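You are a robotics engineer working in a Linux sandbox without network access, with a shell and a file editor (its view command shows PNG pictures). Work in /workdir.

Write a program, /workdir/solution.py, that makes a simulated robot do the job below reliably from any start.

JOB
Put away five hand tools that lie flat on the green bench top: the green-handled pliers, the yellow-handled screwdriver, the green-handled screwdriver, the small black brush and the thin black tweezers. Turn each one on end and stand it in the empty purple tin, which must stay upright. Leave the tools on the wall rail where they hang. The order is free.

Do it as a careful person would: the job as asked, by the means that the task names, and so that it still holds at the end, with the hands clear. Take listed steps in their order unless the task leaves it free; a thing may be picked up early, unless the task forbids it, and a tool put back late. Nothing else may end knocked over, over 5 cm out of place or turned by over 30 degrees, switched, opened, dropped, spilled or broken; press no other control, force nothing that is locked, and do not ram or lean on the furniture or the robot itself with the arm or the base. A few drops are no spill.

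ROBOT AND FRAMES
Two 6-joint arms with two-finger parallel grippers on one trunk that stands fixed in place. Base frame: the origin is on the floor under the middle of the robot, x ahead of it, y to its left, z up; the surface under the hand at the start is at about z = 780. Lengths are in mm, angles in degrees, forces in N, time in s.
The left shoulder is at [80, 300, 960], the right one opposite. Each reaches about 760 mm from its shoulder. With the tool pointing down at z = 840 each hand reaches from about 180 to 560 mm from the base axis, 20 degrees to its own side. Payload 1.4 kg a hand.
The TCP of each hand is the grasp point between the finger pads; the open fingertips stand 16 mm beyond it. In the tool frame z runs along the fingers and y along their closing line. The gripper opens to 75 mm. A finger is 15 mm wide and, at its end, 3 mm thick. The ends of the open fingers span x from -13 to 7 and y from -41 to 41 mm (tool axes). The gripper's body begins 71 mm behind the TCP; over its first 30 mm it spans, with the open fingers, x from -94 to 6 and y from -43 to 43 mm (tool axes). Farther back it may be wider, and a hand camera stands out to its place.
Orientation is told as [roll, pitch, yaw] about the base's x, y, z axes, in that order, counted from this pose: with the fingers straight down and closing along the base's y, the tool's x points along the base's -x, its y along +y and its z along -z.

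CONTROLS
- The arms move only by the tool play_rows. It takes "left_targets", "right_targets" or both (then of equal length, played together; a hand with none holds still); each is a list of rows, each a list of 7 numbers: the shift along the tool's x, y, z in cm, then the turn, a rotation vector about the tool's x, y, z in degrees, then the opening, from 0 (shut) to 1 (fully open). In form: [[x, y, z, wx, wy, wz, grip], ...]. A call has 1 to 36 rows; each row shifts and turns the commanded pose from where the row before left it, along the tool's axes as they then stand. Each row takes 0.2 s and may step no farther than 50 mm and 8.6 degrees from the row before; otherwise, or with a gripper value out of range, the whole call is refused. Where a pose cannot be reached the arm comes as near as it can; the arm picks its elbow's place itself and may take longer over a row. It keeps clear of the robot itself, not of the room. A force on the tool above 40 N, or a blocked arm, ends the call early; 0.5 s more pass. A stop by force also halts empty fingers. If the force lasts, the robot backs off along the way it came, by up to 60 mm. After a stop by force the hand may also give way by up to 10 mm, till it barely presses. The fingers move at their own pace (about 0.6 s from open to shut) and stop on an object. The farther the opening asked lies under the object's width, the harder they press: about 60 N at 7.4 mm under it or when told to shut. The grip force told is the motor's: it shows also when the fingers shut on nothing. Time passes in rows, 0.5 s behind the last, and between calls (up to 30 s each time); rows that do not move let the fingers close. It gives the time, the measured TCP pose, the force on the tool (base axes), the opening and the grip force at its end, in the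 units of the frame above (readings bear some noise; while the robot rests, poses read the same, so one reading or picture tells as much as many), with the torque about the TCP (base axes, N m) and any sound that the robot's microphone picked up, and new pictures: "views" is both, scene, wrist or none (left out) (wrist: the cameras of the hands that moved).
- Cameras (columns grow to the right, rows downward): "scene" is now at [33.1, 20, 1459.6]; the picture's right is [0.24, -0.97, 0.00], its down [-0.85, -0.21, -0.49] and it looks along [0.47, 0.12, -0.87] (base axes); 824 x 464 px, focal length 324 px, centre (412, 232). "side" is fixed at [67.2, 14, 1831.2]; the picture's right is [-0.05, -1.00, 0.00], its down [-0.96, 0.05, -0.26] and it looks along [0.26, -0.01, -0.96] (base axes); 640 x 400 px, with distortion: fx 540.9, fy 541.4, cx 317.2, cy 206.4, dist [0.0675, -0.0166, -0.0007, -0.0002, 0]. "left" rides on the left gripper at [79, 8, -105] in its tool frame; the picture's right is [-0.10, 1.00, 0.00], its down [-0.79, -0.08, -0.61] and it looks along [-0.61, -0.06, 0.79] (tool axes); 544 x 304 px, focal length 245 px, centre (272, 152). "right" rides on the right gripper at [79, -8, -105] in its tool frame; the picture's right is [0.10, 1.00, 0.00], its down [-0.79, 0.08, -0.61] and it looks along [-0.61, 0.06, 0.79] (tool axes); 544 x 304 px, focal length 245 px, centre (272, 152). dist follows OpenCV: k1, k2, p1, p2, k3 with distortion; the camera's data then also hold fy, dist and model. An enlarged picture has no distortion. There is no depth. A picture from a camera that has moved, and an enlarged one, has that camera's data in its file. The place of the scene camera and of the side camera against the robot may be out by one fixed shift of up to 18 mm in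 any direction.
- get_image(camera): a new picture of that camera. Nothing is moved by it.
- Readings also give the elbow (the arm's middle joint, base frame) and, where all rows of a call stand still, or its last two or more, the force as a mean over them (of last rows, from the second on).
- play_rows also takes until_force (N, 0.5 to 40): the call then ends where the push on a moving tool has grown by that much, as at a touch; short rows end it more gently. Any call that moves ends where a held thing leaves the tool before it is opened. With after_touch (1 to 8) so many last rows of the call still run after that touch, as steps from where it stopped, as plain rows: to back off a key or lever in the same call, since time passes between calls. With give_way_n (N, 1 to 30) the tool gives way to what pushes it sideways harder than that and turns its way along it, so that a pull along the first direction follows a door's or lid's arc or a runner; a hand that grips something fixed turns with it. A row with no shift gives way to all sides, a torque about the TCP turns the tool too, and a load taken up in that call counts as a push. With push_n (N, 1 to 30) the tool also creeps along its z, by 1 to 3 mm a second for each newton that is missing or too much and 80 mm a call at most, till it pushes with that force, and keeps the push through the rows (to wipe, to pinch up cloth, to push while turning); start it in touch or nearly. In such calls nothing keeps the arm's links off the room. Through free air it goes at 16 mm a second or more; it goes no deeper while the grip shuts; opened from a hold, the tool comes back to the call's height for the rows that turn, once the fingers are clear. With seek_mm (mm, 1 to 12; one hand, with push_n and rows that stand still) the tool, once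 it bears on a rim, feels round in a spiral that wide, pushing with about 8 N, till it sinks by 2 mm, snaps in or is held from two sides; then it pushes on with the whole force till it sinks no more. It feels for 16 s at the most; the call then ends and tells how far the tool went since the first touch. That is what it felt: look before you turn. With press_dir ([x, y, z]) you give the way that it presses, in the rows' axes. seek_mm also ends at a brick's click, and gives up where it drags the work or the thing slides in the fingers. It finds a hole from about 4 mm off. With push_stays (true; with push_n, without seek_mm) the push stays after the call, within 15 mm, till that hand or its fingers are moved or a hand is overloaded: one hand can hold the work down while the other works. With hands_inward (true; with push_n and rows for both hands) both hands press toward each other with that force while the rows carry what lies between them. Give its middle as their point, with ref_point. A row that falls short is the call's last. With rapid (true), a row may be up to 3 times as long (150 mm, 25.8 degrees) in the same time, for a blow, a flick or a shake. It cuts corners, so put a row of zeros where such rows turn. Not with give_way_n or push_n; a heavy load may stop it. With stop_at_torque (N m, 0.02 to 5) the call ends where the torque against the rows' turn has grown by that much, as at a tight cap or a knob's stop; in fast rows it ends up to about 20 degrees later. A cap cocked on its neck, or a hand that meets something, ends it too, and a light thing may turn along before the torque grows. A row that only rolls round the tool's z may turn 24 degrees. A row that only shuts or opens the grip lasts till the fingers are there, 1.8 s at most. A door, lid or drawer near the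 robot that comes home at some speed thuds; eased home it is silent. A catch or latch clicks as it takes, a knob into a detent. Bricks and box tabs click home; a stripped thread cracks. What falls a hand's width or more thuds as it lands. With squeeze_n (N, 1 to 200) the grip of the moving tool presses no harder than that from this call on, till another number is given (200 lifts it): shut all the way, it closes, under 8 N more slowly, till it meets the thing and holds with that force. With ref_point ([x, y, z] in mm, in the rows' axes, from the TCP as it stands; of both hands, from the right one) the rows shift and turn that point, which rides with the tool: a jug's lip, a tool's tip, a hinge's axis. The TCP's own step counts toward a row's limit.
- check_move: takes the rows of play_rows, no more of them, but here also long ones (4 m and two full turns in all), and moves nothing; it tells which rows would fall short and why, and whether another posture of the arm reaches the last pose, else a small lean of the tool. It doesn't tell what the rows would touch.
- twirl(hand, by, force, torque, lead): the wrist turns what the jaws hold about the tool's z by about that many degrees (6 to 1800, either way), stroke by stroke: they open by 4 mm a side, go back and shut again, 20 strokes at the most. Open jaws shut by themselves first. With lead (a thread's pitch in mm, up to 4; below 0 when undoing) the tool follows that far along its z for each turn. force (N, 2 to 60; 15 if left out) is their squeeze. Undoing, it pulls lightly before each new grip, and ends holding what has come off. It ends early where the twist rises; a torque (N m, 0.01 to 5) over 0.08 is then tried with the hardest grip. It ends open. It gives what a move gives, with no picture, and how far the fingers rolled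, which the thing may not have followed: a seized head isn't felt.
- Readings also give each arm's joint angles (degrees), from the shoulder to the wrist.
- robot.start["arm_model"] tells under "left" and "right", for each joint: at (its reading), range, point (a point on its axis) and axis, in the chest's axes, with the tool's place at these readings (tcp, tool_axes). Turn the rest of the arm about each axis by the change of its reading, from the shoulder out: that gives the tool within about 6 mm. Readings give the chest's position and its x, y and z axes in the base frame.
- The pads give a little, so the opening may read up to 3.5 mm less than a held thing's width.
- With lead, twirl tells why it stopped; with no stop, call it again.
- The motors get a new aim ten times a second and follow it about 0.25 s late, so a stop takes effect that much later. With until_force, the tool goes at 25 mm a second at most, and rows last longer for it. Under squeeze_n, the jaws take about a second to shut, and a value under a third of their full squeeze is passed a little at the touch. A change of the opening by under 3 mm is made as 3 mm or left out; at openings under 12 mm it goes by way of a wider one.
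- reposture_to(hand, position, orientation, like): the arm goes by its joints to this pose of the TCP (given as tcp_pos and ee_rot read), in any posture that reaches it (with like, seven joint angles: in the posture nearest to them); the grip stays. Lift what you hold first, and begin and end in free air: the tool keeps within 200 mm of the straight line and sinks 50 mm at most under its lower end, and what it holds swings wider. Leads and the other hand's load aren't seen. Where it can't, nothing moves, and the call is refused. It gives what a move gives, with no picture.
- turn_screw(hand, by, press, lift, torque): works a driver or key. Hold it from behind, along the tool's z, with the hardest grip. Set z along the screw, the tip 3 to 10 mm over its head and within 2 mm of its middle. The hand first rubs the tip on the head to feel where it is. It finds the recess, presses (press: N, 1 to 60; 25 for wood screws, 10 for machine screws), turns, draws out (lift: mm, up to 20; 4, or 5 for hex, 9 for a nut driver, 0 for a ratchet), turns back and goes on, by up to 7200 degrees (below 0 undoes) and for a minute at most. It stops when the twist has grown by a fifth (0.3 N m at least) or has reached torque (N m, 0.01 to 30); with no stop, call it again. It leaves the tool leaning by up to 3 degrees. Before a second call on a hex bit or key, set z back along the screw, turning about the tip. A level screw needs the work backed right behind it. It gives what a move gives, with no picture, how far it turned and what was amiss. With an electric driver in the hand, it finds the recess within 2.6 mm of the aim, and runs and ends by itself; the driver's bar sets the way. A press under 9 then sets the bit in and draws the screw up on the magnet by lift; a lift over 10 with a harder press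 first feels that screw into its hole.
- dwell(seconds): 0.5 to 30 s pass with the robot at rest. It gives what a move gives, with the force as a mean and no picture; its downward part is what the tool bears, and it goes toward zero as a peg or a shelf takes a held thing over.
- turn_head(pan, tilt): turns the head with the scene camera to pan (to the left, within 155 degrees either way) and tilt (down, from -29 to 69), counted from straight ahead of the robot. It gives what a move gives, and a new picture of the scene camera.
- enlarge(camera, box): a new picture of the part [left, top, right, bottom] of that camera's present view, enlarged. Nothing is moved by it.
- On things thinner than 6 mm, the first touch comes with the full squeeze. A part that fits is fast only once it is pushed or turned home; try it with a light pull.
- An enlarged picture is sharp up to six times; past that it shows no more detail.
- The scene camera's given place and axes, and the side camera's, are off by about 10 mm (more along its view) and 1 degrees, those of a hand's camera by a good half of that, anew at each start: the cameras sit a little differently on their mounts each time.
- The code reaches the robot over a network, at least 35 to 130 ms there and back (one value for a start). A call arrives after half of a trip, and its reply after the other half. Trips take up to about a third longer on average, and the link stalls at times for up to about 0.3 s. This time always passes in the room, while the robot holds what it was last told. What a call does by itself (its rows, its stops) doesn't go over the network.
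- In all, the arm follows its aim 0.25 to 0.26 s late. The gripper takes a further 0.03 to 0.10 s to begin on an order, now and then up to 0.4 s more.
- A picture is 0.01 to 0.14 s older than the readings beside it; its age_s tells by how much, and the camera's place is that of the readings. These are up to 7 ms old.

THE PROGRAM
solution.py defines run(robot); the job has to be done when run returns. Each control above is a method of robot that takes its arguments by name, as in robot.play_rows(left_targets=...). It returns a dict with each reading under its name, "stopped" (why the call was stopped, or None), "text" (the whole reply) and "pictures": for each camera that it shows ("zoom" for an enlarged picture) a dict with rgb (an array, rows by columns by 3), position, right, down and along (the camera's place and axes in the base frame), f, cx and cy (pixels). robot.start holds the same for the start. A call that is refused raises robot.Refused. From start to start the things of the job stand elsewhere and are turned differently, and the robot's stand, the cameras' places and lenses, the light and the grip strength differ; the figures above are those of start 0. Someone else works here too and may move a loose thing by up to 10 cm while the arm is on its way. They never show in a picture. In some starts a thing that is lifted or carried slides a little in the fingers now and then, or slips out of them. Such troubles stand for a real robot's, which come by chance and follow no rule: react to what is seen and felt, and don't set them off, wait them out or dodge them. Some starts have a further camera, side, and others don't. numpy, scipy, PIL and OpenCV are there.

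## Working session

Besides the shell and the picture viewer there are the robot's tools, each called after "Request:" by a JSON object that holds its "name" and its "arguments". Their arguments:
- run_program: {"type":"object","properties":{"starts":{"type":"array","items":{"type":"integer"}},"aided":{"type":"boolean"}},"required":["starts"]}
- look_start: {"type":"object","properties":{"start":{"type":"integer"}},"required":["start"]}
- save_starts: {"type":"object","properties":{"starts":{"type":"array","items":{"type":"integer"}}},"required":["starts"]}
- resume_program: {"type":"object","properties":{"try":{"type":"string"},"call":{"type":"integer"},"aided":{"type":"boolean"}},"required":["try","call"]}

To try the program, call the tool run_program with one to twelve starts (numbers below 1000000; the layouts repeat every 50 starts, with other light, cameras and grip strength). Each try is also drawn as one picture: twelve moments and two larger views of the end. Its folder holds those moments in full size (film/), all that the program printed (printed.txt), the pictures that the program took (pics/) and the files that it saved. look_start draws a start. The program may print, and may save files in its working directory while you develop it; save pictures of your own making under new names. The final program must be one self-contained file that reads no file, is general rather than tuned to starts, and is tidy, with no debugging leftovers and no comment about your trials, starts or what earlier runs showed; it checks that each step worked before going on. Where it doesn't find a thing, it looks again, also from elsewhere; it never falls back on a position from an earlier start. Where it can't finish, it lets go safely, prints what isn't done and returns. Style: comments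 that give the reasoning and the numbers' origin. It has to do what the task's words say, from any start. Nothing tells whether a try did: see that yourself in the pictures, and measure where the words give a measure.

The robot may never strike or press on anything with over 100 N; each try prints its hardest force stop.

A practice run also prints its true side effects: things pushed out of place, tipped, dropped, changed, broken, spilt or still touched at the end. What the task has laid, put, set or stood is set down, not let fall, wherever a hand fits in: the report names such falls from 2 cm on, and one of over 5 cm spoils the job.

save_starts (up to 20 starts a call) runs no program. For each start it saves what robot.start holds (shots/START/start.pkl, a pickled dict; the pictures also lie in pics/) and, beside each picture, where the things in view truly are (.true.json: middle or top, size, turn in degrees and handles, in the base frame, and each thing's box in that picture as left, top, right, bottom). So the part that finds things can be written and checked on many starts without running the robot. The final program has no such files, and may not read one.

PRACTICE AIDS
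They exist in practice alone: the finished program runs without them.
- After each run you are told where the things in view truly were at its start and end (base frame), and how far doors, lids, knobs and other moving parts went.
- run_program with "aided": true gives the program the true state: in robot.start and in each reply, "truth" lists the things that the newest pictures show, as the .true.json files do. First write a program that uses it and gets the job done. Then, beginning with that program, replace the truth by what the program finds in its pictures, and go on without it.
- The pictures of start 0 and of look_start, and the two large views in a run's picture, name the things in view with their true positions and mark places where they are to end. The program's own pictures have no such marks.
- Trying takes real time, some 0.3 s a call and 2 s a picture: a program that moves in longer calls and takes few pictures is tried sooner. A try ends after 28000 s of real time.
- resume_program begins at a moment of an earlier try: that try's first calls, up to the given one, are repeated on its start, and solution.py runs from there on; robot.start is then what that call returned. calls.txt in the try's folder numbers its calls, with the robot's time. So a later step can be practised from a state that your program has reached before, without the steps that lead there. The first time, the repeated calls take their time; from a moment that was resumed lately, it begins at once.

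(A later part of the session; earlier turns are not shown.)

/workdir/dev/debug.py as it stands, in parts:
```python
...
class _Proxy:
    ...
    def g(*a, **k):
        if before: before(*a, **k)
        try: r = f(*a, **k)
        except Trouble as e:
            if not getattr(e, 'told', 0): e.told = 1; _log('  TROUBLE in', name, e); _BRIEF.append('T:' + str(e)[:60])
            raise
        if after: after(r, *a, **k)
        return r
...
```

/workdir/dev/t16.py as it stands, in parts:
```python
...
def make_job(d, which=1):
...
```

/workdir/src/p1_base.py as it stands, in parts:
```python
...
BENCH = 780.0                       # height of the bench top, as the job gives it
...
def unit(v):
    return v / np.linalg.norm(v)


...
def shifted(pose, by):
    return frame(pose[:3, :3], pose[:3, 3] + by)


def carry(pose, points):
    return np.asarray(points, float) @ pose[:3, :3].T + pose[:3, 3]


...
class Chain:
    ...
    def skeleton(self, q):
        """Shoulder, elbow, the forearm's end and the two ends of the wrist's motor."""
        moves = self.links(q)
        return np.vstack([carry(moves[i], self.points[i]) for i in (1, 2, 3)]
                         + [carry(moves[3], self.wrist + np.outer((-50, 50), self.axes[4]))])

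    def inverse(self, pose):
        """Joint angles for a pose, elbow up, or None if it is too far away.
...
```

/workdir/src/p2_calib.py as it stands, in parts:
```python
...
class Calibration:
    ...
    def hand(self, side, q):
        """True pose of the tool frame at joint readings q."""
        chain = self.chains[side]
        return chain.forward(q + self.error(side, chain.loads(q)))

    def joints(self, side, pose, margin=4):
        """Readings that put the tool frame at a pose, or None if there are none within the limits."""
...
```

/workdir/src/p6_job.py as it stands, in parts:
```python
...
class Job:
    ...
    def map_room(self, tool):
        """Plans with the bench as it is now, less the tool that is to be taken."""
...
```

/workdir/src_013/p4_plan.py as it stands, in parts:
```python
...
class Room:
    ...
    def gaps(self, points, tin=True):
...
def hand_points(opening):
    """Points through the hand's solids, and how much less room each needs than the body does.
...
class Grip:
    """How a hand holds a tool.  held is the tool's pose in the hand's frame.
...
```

View /workdir/runs/016_start57/d10_sight_tweez.jpg

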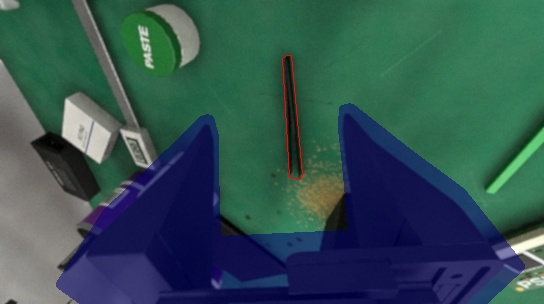

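View /workdir/runs/016_start57/d11_sight_tweez.jpg

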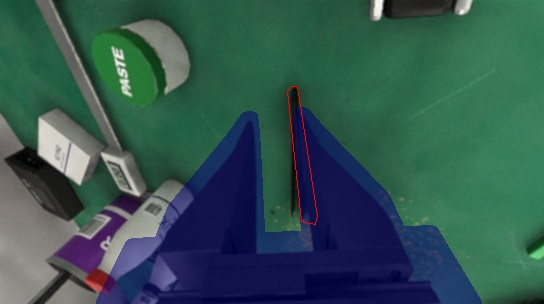

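```bash
cd /workdir && ls runs/016_start57/pics | grep png | tr '\n' ' '; cat runs/016_start57/printed.txt | tail -20; ls shots
```

```text
000_left.png 000_right.png 000_scene.png 000_side.png 006_scene.png 007_zoom.png 008_zoom.png 009_zoom.png 010_zoom.png 011_zoom.png 014_left.png 017_left.png 020_left.png 022_left.png 025_left.png 028_left.png 033_right.png 036_right.png 039_right.png 041_right.png 044_right.png 047_right.png 050_zoom.png 056_right.png 061_right.png 074_zoom.png 075_right.png 076_zoom.png 078_zoom.png 084_zoom.png 102_zoom.png 107_left.png 112_left.png     ~~~~~~~~~^^^^^^
  File "solution.py", line 1525, in g
    try: r = f(*a, **k)
             ~^^^^^^^^^
  File "solution.py", line 1305, in take
    arm.settle(self.planner.raised(arm.side, hand, 18))
    ~~~~~~~~~~^^^^^^^^^^^^^^^^^^^^^^^^^^^^^^^^^^^^^^^^^
  File "solution.py", line 1525, in g
    try: r = f(*a, **k)
             ~^^^^^^^^^
  File "solution.py", line 1090, in settle
    miss = np.linalg.inv(pose) @ self.pose
           ~~~~~~~~~~~~~^^^^^^
    _assert_stacked_square(a)
    ~~~~~~~~~~~~~~~~~~~~~~^^^
    raise LinAlgError('%d-dimensional array given. Array must be '
            'at least two-dimensional' % a.ndim)
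numpy.linalg.LinAlgError: 0-dimensional array given. Array must be at least two-dimensional
0
1
10
11
12
13
14
15
16
17
18
19
2
3
4
5
6
7
8
9
```

View /workdir/runs/016_start57/pics/102_zoom.png

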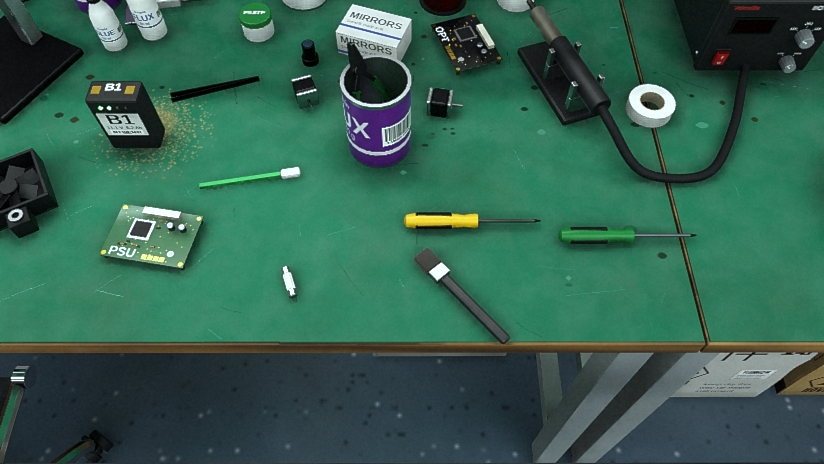

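```bash
cd /workdir/dev && python3 t16.py 016_start57; python3 - <<'E'
import json,glob
for s in range(20):
    f=glob.glob(f'/workdir/shots/{s}/**/*scene*.true.json',recursive=True)
    d=json.load(open(f[0]))
    if s==7: print(json.dumps(d)[:3000])
E
```

```text
[648.2 261.6 106.5]
15.6 (13, 1, 0, -40) gap 4.9 [ 16.9  62.9  61.3  18.2 110.  -66.1]
23.5 (13, 1, 0, -50) gap 3.8 [ 18.3  59.8  74.6  -1.3 115.3 -68.9]
24.3 (13, -1, -10, -50) gap 3.5 [ 12.8  52.9  87.4  -4.8 120.7 108.8]
{"time_s": 0.0, "things": [{"name": "flat pliers", "centre": [492.0, -237.0, 785.0], "size": [41.0, 11.0, 150.0], "yaw": -180.0, "tilt": 90, "foot_top_z": [780.0, 791.0], "box": [511, 274, 579, 288]}, {"name": "tool tin", "centre": [573.0, 39.0, 837.0], "size": [80.0, 80.0, 115.0], "yaw": -171.0, "tilt": 0, "foot_top_z": [780.0, 895.0], "box": [401, 192, 441, 255]}, {"name": "anti-static brush", "centre": [354.0, -58.0, 786.0], "size": [140.0, 22.0, 12.0], "yaw": 41.0, "tilt": 0, "foot_top_z": [779.0, 792.0], "box": [433, 303, 487, 366]}, {"name": "cross-head screwdriver", "centre": [450.0, -74.0, 789.0], "size": [18.0, 18.0, 161.0], "yaw": -180.0, "tilt": 90, "foot_top_z": [780.0, 798.0], "box": [430, 282, 509, 294]}, {"name": "cross-head screwdriver", "centre": [430.0, -254.0, 789.0], "size": [18.0, 18.0, 161.0], "yaw": -180.0, "tilt": 90, "foot_top_z": [780.0, 798.0], "box": [518, 299, 601, 312]}, {"name": "tweezers", "centre": [669.0, 266.0, 784.0], "size": [120.0, 6.0, 8.0], "yaw": 107.0, "tilt": 0, "foot_top_z": [780.0, 788.0], "box": [307, 197, 355, 205]}, {"name": "supply board", "centre": [430.0, 300.0, 789.0], "size": [100.0, 70.0, 19.0], "yaw": -100.0, "tilt": 0, "foot_top_z": [780.0, 799.0], "box": [258, 262, 317, 303]}, {"name": "flat pliers moving half", "centre": [463.0, -248.0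, 785.0], "moves": "turns", "axis": [0.0, 0.0, -1.0], "pivot": [480.0, -197.0, 785.0], "now": 0.0, "shut_open": [0.0, 25.0], "box": [511, 279, 581, 301]}, {"name": "foam swab", "centre": [514.0, 198.0, 784.0], "size": [124.0, 12.0, 8.0], "yaw": -80.0, "tilt": 1, "foot_top_z": [779.0, 788.0], "box": [317, 250, 374, 257]}, {"name": "suspect fuse", "centre": [371.0, 135.0, 785.0], "size": [10.0, 10.0, 38.0], "yaw": -70.0, "tilt": 90, "foot_top_z": [778.0, 792.0], "box": [357, 306, 365, 325]}, {"name": "splicer battery", "centre": [580.0, 350.0, 826.0], "size": [62.0, 34.0, 92.0], "yaw": -90.0, "tilt": 0, "foot_top_z": [780.0, 872.0], "box": [278, 194, 296, 232]}, {"name": "hot air hose", "centre": [572.0, -360.0, 795.0], "corners": [[668.0, -453.0, 789.0], [693.0, -460.0, 800.0], [586.0, -238.0, 834.0], [520.0, -289.0, 790.0]], "top_z": 834.0, "box": [545, 230, 606, 279]}, {"name": "cooling fan module", "centre": [480.0, 475.0, 794.0], "size": [102.0, 80.0, 28.0], "yaw": -150.0, "tilt": 0, "foot_top_z": [780.0, 808.0], "box": [192, 227, 235, 272]}, {"name": "cooling fan rotor", "centre": [490.0, 480.0, 796.0], "moves": "turns", "axis": [0.0, 0.0, 1.0], "pivot": [490.0, 480.0, 796.0], "now": -0.0, "shut_open": [0.0, 360.0], "box": [198, 235, 224, 260]}, {"name": "label tape", "centre": [630.0, -320.0, 789.0], "size": [60.0, 60.0, 18.0], "yaw": 180.0, "tilt": 0, "foot_top_z": [780.0, 798.0], "box": [562, 220, 591, 242]}, {"name": "spare driver direction slider", "centre": [495.0, -521.0, 808.0], "handles": [[495.0, -518.0, 808.0]], "moves": "slides", "axis": [-1.0, 0.06, 0.0], "now": 0.0, "shut_open": [0.0, 14.0], "box": [689, 282, 698, 291]}]}
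```

View /workdir/v/a.png

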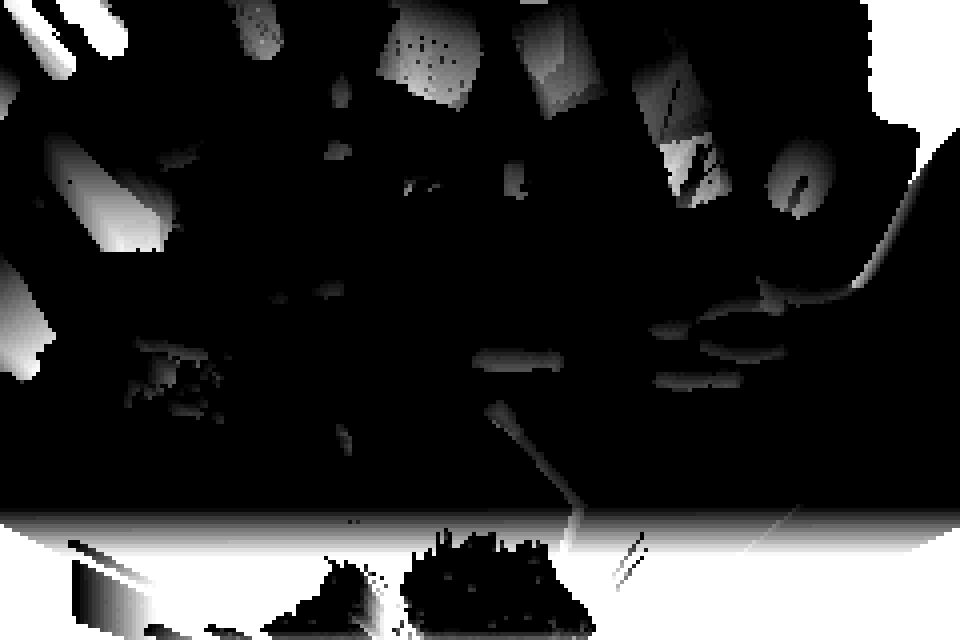

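```bash
cd /workdir/dev && cat > t17.py <<'E'
from t16 import *
j=make_job('/workdir/runs/'+sys.argv[1]); T=j.tools[1]; j.map_room(T); P=j.planner; room=P.room
place=np.array(T.place)+np.array([float(a) for a in sys.argv[2:5]] or [0,0,0])
side='left'; ch=j.calibration.chains[side]
print(place)
def why(g):
    h=shifted(g.hand(place),Z*g.sink); q=j.calibration.joints(side,h)
    if q is None:
        q=ch.inverse(h); return 'reach' if q is None else 'limit %s'%np.round(q)
    pts,al=hand_points(g.opening); pl=carry(h,pts); gs=room.gaps(pl)+al; i=gs.argmin()
    w=ch.skeleton(q)[2:]
    far=shifted(h,10*unit((h[:3,3]-ch.points[0])*(1,1,0)))
    return 'hand %.0f at %s (%s) body-bench %.0f wrist %.0f wb %.0f farther %s q3 %.0f'%(gs[i],np.round(pl[i]),np.round(pts[i]),pl[pts[:,2]<-40,2].min()-BENCH,room.gaps(w).min()-36,w[:,2].min()-BENCH-36,j.calibration.joints(side,far,8) is not None,q[2])
for along,width in T.grips[:1]+T.grips[2:3]:
  for sense in (1,-1):
    for tilt in (-20,0,20):
      for roll in (0,-20,-30,-40):
        print(along,sense,tilt,roll,why(Grip(side,T,along,width,sense,tilt,roll)))
print(ch.low,ch.high)
E
python3 t17.py 016_start57
```

```text
[648.2 261.6 106.5]
13 1 -20 0 reach
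13 1 -20 -20 hand -2 at [578. 318. 874.] ([  82.  -20. -122.]) body-bench 44 wrist 61 wb 124 farther True q3 44
13 1 -20 -30 hand -2 at [557. 302. 885.] ([  66.  -20. -138.]) body-bench 38 wrist 51 wb 107 farther True q3 67
13 1 -20 -40 hand -2 at [543. 298. 872.] ([  66.  -20. -138.]) body-bench 31 wrist 48 wb 85 farther True q3 81
13 1 0 0 reach
13 1 0 -20 reach
13 1 0 -30 hand 6 at [552. 286. 900.] ([  99.  -20. -125.]) body-bench 41 wrist 51 wb 109 farther False q3 39
13 1 0 -40 hand 5 at [636. 154. 814.] ([-52. -21. -31.]) body-bench 33 wrist 33 wb 87 farther True q3 61
13 1 20 0 reach
13 1 20 -20 reach
13 1 20 -30 reach
13 1 20 -40 reach
13 -1 -20 0 reach
13 -1 -20 -20 reach
13 -1 -20 -30 limit [ 14.  68.  44.  52. 122. 121.]
13 -1 -20 -40 limit [ 15.  59.  66.  30. 127. 120.]
13 -1 0 0 reach
13 -1 0 -20 hand -2 at [565. 287. 855.] ([-94.  46. -75.]) body-bench 48 wrist 37 wb 125 farther True q3 45
13 -1 0 -30 hand -2 at [565. 287. 845.] ([-94.  37. -71.]) body-bench 41 wrist 29 wb 107 farther True q3 67
13 -1 0 -40 hand -2 at [566. 287. 854.] ([-94.  18. -81.]) body-bench 33 wrist 28 wb 85 farther True q3 82
13 -1 20 0 reach
13 -1 20 -20 hand -2 at [593. 325. 844.] ([-94.  15. -90.]) body-bench 17 wrist -32 wb 96 farther True q3 59
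13 -1 20 -30 hand -2 at [591. 324. 843.] ([-94.   8. -90.]) body-bench 12 wrist -26 wb 80 farther True q3 75
13 -1 20 -40 hand -2 at [589. 324. 843.] ([-94.   0. -90.]) body-bench 7 wrist -10 wb 62 farther True q3 87
40 1 -20 0 reach
40 1 -20 -20 hand -2 at [574. 328. 877.] ([  66.  -20. -118.]) body-bench 44 wrist 37 wb 124 farther True q3 52
40 1 -20 -30 hand -2 at [550. 328. 885.] ([  66.  -20. -138.]) body-bench 38 wrist 28 wb 107 farther True q3 72
40 1 -20 -40 hand -2 at [544. 322. 863.] ([  66.  -20. -125.]) body-bench 31 wrist 28 wb 85 farther True q3 86
40 1 0 0 reach
40 1 0 -20 reach
40 1 0 -30 hand -2 at [551. 297. 897.] ([  82.  -20. -122.]) body-bench 41 wrist 74 wb 109 farther True q3 51
40 1 0 -40 hand -2 at [557. 294. 896.] ([  78.    5. -117.]) body-bench 33 wrist 56 wb 87 farther True q3 69
40 1 20 0 reach
40 1 20 -20 reach
40 1 20 -30 reach
40 1 20 -40 limit [ 19.  82.  25.  50. 129. -55.]
40 -1 -20 0 reach
40 -1 -20 -20 reach
40 -1 -20 -30 limit [ 11.  63.  55.  45. 121. 118.]
40 -1 -20 -40 limit [ 12.  56.  74.  24. 126. 117.]
40 -1 0 0 reach
40 -1 0 -20 hand -2 at [589. 322. 863.] ([-94.  13. -71.]) body-bench 48 wrist 13 wb 125 farther True q3 52
40 -1 0 -30 hand -2 at [590. 322. 868.] ([-94.  -4. -74.]) body-bench 41 wrist 10 wb 107 farther True q3 72
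40 -1 0 -40 hand -2 at [580. 320. 870.] ([-94. -11. -78.]) body-bench 33 wrist 13 wb 85 farther True q3 86
40 -1 20 0 reach
40 -1 20 -20 hand -2 at [606. 357. 852.] ([-94.  -8. -90.]) body-bench 17 wrist -19 wb 96 farther True q3 62
40 -1 20 -30 hand -2 at [604. 352. 843.] ([-94. -11. -78.]) body-bench 12 wrist -15 wb 81 farther True q3 78
40 -1 20 -40 hand -2 at [598. 355. 858.] ([-94. -23. -90.]) body-bench 7 wrist -2 wb 62 farther True q3 90
[-148.   -88.    23.8  -88.     2.  -118. ] [173. 118. 175.  88. 178. 118.]
```

```bash
cd /workdir && for d in runs/01[3-6]_start*; do awk -v n=$(basename $d) '/ take/ {g=$0; sub(/.*take /,"",g)} /creep5/ {s=$0; sub(/.*creep5/,"",s); print n, g, s} /lifted/ {} /TROUBLE/ {print "   ^^^", substr($0,1,100)}' $d/log.txt; done | grep -v -E "screwd|green-ha|yellow-h|pliers" | cut -c1-150
```

```text
013_start11 ('tweezers', 'left', 107, -1, -20, 10)  x1 z 798 short 0.4 [-0.6 -1.5] [3.0, 0.4, 3.7] w 25.9
013_start11 ('tweezers', 'right', 107, -1, 10, 0)  x1 z 796 short 2.3 [-4.7 -1.7] [-1.7, -0.6, 7.5] w 35.9
013_start11 ('brush', 'left', 20, 1, 10, -10)  x1 z 798 short 2.6 [-0.8 -0.8] [1.1, -0.8, 3.8] w 27.0
   ^^^   166 c85   TROUBLE in take the tweezers is not where it was
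013_start12 ('tweezers', 'left', 40, 1, -10, -10)  x1 z 798 short -0.7 [-0.4  1.7] [8.1, -0.5, 5.7] w 25.7
013_start12 ('tweezers', 'right', 107, -1, 10, -20)  x1 z 800 short 0.9 [-0.1 -1.1] [-2.1, -3.4, 5.2] w 26.1
013_start12 ('brush', 'right', 108, -1, 10, 0)  x1 z 796 short 2.6 [1.4 1.7] [-0.3, -0.6, 8.9] w 45.0
013_start13 ('tweezers', 'left', 80, -1, -30, 0)  x1 z 795 short -0.7 [ 1.6 -0.1] [-1.7, -0.2, 1.5] w 36.1
013_start13 ('tweezers', 'left', 13, 1, 20, 0)  x1 z 795 short 2.8 [0.9 0.2] [-1.2, -0.7, 6.4] w 35.8
013_start13 ('brush', 'right', 20, 1, 20, 0)  x2 z 795 short 3.2 [-0.1 -0.7] [0.5, 3.1, 9.7] w 36.4
013_start3 ('tweezers', 'left', 80, -1, -20, 20)  x1 z 800 short -0.5 [1. 0.] [7.8, -1.5, 3.4] w 26.2
013_start3 ('tweezers', 'right', 107, -1, 10, 0)  x1 z 796 short 0.8 [-0.2  1. ] [-1.4, -1.1, 7.5] w 36.0
013_start3 ('brush', 'left', 108, -1, 20, 0)  x2 z 795 short 4.0 [-0.9 -0. ] [0.9, -5.8, 8.3] w 45.0
   ^^^   195 c94   TROUBLE in take the tweezers is not where it was
   ^^^   279 c126   TROUBLE in put_away the tweezers cannot be found
   ^^^   336 c145   TROUBLE in take the tweezers is not where it was
013_start6 ('tweezers', 'left', 13, 1, 0, 30)  x1 z 802 short -0.3 [-3.4  0.9] [1.2, 0.5, 3.7] w 25.8
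013_start6 ('brush', 'right', 108, -1, 0, 0)  x1 z 796 short 1.7 [-2.1 -1.7] [1.8, 1.9, 7.1] w 44.7
   ^^^   467 c214   TROUBLE in take the right arm did not get there: stopped in row 6 (right hand): the hel
013_start6 ('brush', 'right', 80, -1, 10, 0)  x1 z 796 short 3.0 [0.6 0.8] [3.3, 2.7, 6.0] w 37.1
013_start6 ('brush', 'left', 20, 1, 20, -10)  x1 z 798 short 3.7 [-0.  -1.4] [-0.2, -2.1, 4.9] w 26.7
013_start9 ('tweezers', 'left', 107, -1, 0, 20)  x1 z 801 short -3.7 [-0.4 -2.1] [0.9, 0.4, 1.8] w 25.9
013_start9 ('brush', 'left', 108, -1, 10, 0)  x2 z 796 short 3.2 [0.2 2.3] [1.6, -3.9, 8.2] w 45.1
014_start14 ('tweezers', 'left', 80, -1, -10, 0)  x1 z 796 short 0.3 [-0.8  0.3] [1.7, 0.6, 4.0] w 36.1
014_start14 ('tweezers', 'left', 13, 1, 20, 0)  x1 z 795 short 3.1 [-1.9  1.3] [-2.5, -0.8, 7.3] w 35.9
014_start14 ('brush', 'left', 20, 1, 20, 0)  x3 z 795 short 6.8 [-1.2 -2.3] [2.2, -2.5, 0.4] w 36.8
014_start15 ('tweezers', 'left', 80, 1, -20, 0)  x1 z 796 short 0.8 [-0.3 -0.4] [0.4, 0.2, 4.5] w 36.1
014_start15 ('tweezers', 'right', 13, 1, 20, 0)  x1 z 795 short 3.3 [-1.2  1.3] [-1.0, -2.0, 9.0] w 35.6
014_start15 ('brush', 'left', 20, 1, 20, 0)  x2 z 795 short 3.5 [-1.8  2.4] [-10.2, 6.1, 15.1] w 36.4
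014_start16 ('tweezers', 'right', 80, 1, -10, 10)  x1 z 798 short -1.8 [-1.7 -2.1] [-6.3, -7.9, 1.2] w 26.5
014_start16 ('tweezers', 'left', 13, 1, 20, 0)  x1 z 795 short 1.9 [-0.6 -0.3] [0.7, 0.5, 6.0] w 35.9
014_start16 ('brush', 'left', 20, 1, 0, -10)  x1 z 799 short -1.8 [0. 0.] [-2.9, 4.6, 2.5] w 26.5
   ^^^    79 c38   TROUBLE in survey the right hand's pictures do not match the head's
014_start18 ('tweezers', 'left', 80, -1, -30, 0)  x1 z 795 short -2.2 [-0.5  0.3] [-8.9, 1.1, 2.3] w 36.0
014_start18 ('tweezers', 'left', 13, 1, 10, -10)  x1 z 798 short 1.1 [-0.1 -0.8] [-1.2, 0.0, 5.3] w 25.8
014_start18 ('brush', 'right', 50, -1, 0, 0)  x1 z 796 short -1.4 [-1.1 -0.6] [-1.7, 0.6, 5.7] w 36.6
014_start18 ('brush', 'left', 20, 1, 20, 0)  x2 z 795 short 3.8 [0.3 0.2] [-1.7, 0.8, 9.9] w 36.9
014_start6 ('tweezers', 'right', 13, -1, -30, -10)  x1 z 798 short 3.7 [0.1 1.4] [-2.6, -6.1, 5.0] w 25.8
014_start6 ('tweezers', 'right', 13, 1, 20, 0)  x2 z 795 short 2.5 [2.9 3.2] [-6.1, 1.4, 16.1] w 35.4
014_start6 ('brush', 'right', 118, 1, 0, -10)  x1 z 799 short 0.0 [0.3 0.5] [-0.4, 0.7, 5.3] w 38.0
014_start6 ('brush', 'left', 20, 1, 20, 0)  x1 z 795 short 3.9 [-1.  -0.3] [-1.0, 1.1, 6.8] w 37.1
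015_start17 ('tweezers', 'left', 40, 1, -10, -10)  x1 z 798 short -1.5 [ 0.9 -1.4] [-2.4, 0.1, 0.3] w 25.9
015_start17 ('tweezers', 'right', 13, 1, 20, 0)  x2 z 795 short 3.5 [0.3 1.3] [-2.0, -0.7, 7.3] w 35.5
015_start17 ('brush', 'left', 20, 1, 20, -10)  x1 z 798 short 2.6 [0.4 0.5] [0.2, 0.1, 3.8] w 27.4
015_start19 ('tweezers', 'left', 80, -1, -10, 0)  x1 z 796 short -0.9 [0.1 0.5] [2.6, 0.2, 3.9] w 36.0
015_start19 ('tweezers', 'left', 13, 1, 20, 0)  x1 z 795 short 3.4 [-1.4  2.1] [-1.8, -1.5, 9.4] w 35.4
   ^^^   265 c151   TROUBLE in take the brush is not where it was
015_start19 ('brush', 'right', 80, 1, -10, 0)  x1 z 796 short 1.9 [-0.2 -0.2] [-0.6, -2.1, 6.5] w 36.7
015_start19 ('brush', 'right', 20, 1, 10, 0)  x1 z 796 short 4.0 [-0.2 -0.6] [0.9, 2.8, 5.7] w 37.1
015_start50 ('tweezers', 'left', 40, -1, 0, 10)  x1 z 798 short -2.9 [-1.6  0.3] [-4.9, 1.4, 2.7] w 26.4
015_start50 ('tweezers', 'left', 13, 1, 20, 0)  x1 z 795 short -0.1 [-3.5 -1. ] [2.0, 0.5, 5.3] w 36.0
015_start50 ('brush', 'right', 118, -1, 20, 0)  x1 z 795 short 3.9 [-3.1 -1.7] [-3.0, -7.3, 6.4] w 47.9
015_start51 ('tweezers', 'left', 80, -1, 0, 10)  x1 z 798 short -1.5 [ 0.4 -0.2] [1.1, -0.5, 1.5] w 25.8
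015_start51 ('tweezers', 'left', 13, 1, 20, 0)  x1 z 795 short 3.8 [-1.4 -1.2] [-1.4, 0.9, 11.2] w 36.0
015_start51 ('brush', 'right', 118, -1, 0, 0)  x1 z 796 short -0.1 [1.  1.1] [1.1, 1.9, 1.8] w 48.1
015_start52 ('tweezers', 'left', 107, 1, -10, -20)  x1 z 801 short 1.6 [ 1.1 -0.4] [10.1, -2.0, 6.1] w 25.6
   ^^^   217 c108   TROUBLE in take the tweezers is not where it was
015_start52 ('tweezers', 'right', 107, -1, 10, -10)  x1 z 798 short 0.9 [-0.6 -1.8] [-1.9, 0.2, 8.2] w 25.6
015_start52 ('brush', 'right', 20, 1, 20, 10)  x1 z 798 short 3.0 [0.1 1.1] [1.4, 1.9, 5.7] w 27.0
015_start53 ('tweezers', 'left', 80, -1, -20, 20)  x1 z 800 short -9.2 [-1.5  0.9] [14.5, -1.7, -0.2] w 25.7
015_start53 ('tweezers', 'right', 107, -1, 10, 0)  x1 z 796 short 1.2 [1.3 0.6] [-2.0, 0.5, 6.3] w 35.8
   ^^^   266 c141   TROUBLE in take the brush is not where it was
015_start53 ('brush', 'left', 80, -1, -10, 0)  x1 z 796 short 2.7 [ 0.2 -0.2] [-2.6, 2.1, 5.9] w 37.0
015_start53 ('brush', 'right', 20, 1, 10, 10)  x1 z 798 short 0.6 [0.5 1.7] [0.3, 0.7, 3.9] w 26.5
   ^^^   210 c113   TROUBLE in creep a pose is out of the left arm's reach
016_start54 ('tweezers', 'left', 107, -1, -20, 20)  x1 z 800 short -2.5 [-3.  -0.8] [-4.8, 1.2, 3.9] w 25.5
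   ^^^   240 c132   TROUBLE in take the fingers closed to 0 mm on the tweezers
016_start54 ('tweezers', 'left', 40, -1, -10, 30)  x1 z 802 short -1.3 [-0.4 -0.5] [1.2, 0.1, 2.8] w 25.8
016_start54 ('tweezers', 'left', 40, -1, -10, 0)  x1 z 796 short -1.6 [-1.5  1.4] [-1.4, 0.8, 4.6] w 36.0
016_start54 ('tweezers', 'left', 13, 1, 20, 0)  x1 z 795 short 1.1 [ 0.3 -0.3] [1.0, 2.7, 4.2] w 36.0
016_start54 ('brush', 'left', 20, 1, 10, -10)  x1 z 798 short 3.9 [-0.9  1.5] [1.9, -6.5, 7.9] w 26.7
016_start55 ('tweezers', 'left', 107, -1, 0, 10)  x1 z 798 short -1.0 [-3.3 -0.6] [4.6, -1.5, 5.5] w 26.1
016_start55 ('brush', 'right', 80, 1, -10, 0)  x1 z 796 short 3.4 [ 0.2 -0.4] [1.0, -0.4, 7.6] w 36.7
016_start55 ('brush', 'right', 20, 1, 20, 0)  x3 z 795 short 4.8 [-0.6 -0.9] [-2.5, -2.5, 0.7] w 37.1
   ^^^   309 c180   TROUBLE in take the right arm did not get there: stopped in row 6 (right hand): the hel
016_start55 ('brush', 'left', 118, -1, 0, 10)  x1 z 799 short 3.5 [ 0.3 -0.1] [-0.8, 1.4, 3.9] w 38.0
016_start58 ('tweezers', 'left', 107, -1, -20, 10)  x1 z 798 short -0.2 [-1.3  0.8] [-6.0, 0.5, 3.3] w 26.4
016_start58 ('tweezers', 'left', 13, 1, 20, 0)  x1 z 795 short 3.2 [-0.9  1.2] [0.8, -1.8, 6.5] w 35.5
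016_start58 ('brush', 'right', 20, 1, 10, 0)  x1 z 796 short 1.2 [ 2.3 -0.1] [-1.9, 0.2, 4.3] w 36.9
016_start60 ('tweezers', 'left', 80, -1, -20, 0)  x1 z 796 short 0.3 [-0.8 -0.3] [-1.7, 0.1, 4.4] w 36.0
016_start60 ('tweezers', 'left', 13, 1, 20, 0)  x1 z 795 short 2.2 [-1.6  0.9] [-6.9, 0.1, 4.4] w 36.0
016_start60 ('brush', 'left', 20, 1, 20, 0)  x3 z 795 short 6.1 [ 1.6 -3. ] [-1.9, 1.7, -0.9] w 37.0
016_start61 ('tweezers', 'left', 80, -1, -10, 10)  x1 z 798 short -1.2 [0.2 0.3] [0.7, -0.4, 2.6] w 26.1
016_start61 ('tweezers', 'left', 107, -1, 10, 0)  x1 z 796 short 1.4 [-1.  1.] [1.7, 0.2, 5.2] w 35.9
016_start61 ('brush', 'right', 20, 1, 20, -20)  x1 z 800 short 2.9 [-0.3  0.2] [-3.2, -6.5, 13.2] w 26.9
```

```bash
cd /workdir && python3 - <<'E'
import json,glob
import numpy as np
for s in range(20):
    T={}
    for f in glob.glob(f'/workdir/shots/{s}/**/*.true.json',recursive=True):
        for t in json.load(open(f))['things']:
            if 'centre' in t: T[t['name']]=t
    t=T.get('tweezers'); b=T.get('splicer battery')
    print(s, t and (t['centre'][:2],t['yaw']), 'r %.0f'%np.hypot(t['centre'][0]-80,t['centre'][1]-300), 'bat', b and b['centre'][:2], 'tin', T['tool tin']['centre'][:2])
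E
```

```text
0 ([537.0, 221.0], -45.0) r 464 bat [480.0, 350.0] tin [441.0, -70.0]
1 ([587.0, 277.0], -117.0) r 508 bat [530.0, 400.0] tin [531.0, 97.0]
2 ([653.0, 278.0], 164.0) r 573 bat [530.0, 350.0] tin [474.0, 51.0]
3 ([659.0, 268.0], -39.0) r 580 bat [580.0, 400.0] tin [501.0, 123.0]
4 ([573.0, 222.0], -18.0) r 499 bat [480.0, 300.0] tin [433.0, -118.0]
5 ([548.0, 326.0], -72.0) r 469 bat [480.0, 400.0] tin [425.0, -24.0]
6 ([412.0, 58.0], 2.0) r 411 bat [480.0, 300.0] tin [458.0, -32.0]
7 ([669.0, 266.0], 107.0) r 590 bat [580.0, 350.0] tin [573.0, 39.0]
8 ([558.0, 264.0], 5.0) r 479 bat [530.0, 350.0] tin [588.0, 38.0]
9 ([627.0, 274.0], -90.0) r 548 bat [530.0, 350.0] tin [473.0, 76.0]
10 ([556.0, 269.0], 22.0) r 477 bat [480.0, 400.0] tin [436.0, 43.0]
11 ([526.0, 282.0], 8.0) r 446 bat [480.0, 350.0] tin [473.0, 62.0]
12 ([519.0, 247.0], -121.0) r 442 bat [480.0, 350.0] tin [470.0, 50.0]
13 ([623.0, 217.0], -13.0) r 549 bat [530.0, 350.0] tin [538.0, 40.0]
14 ([578.0, 287.0], -100.0) r 498 bat [530.0, 400.0] tin [584.0, 89.0]
15 ([616.0, 283.0], -144.0) r 536 bat [580.0, 400.0] tin [544.0, -5.0]
16 ([404.0, 150.0], -75.0) r 357 bat [530.0, 350.0] tin [546.0, 49.0]
17 ([552.0, 229.0], 158.0) r 477 bat [530.0, 300.0] tin [546.0, 3.0]
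18 ([633.0, 245.0], 2.0) r 556 bat [530.0, 350.0] tin [506.0, -41.0]
19 ([545.0, 329.0], 14.0) r 466 bat [480.0, 400.0] tin [503.0, 98.0]
```

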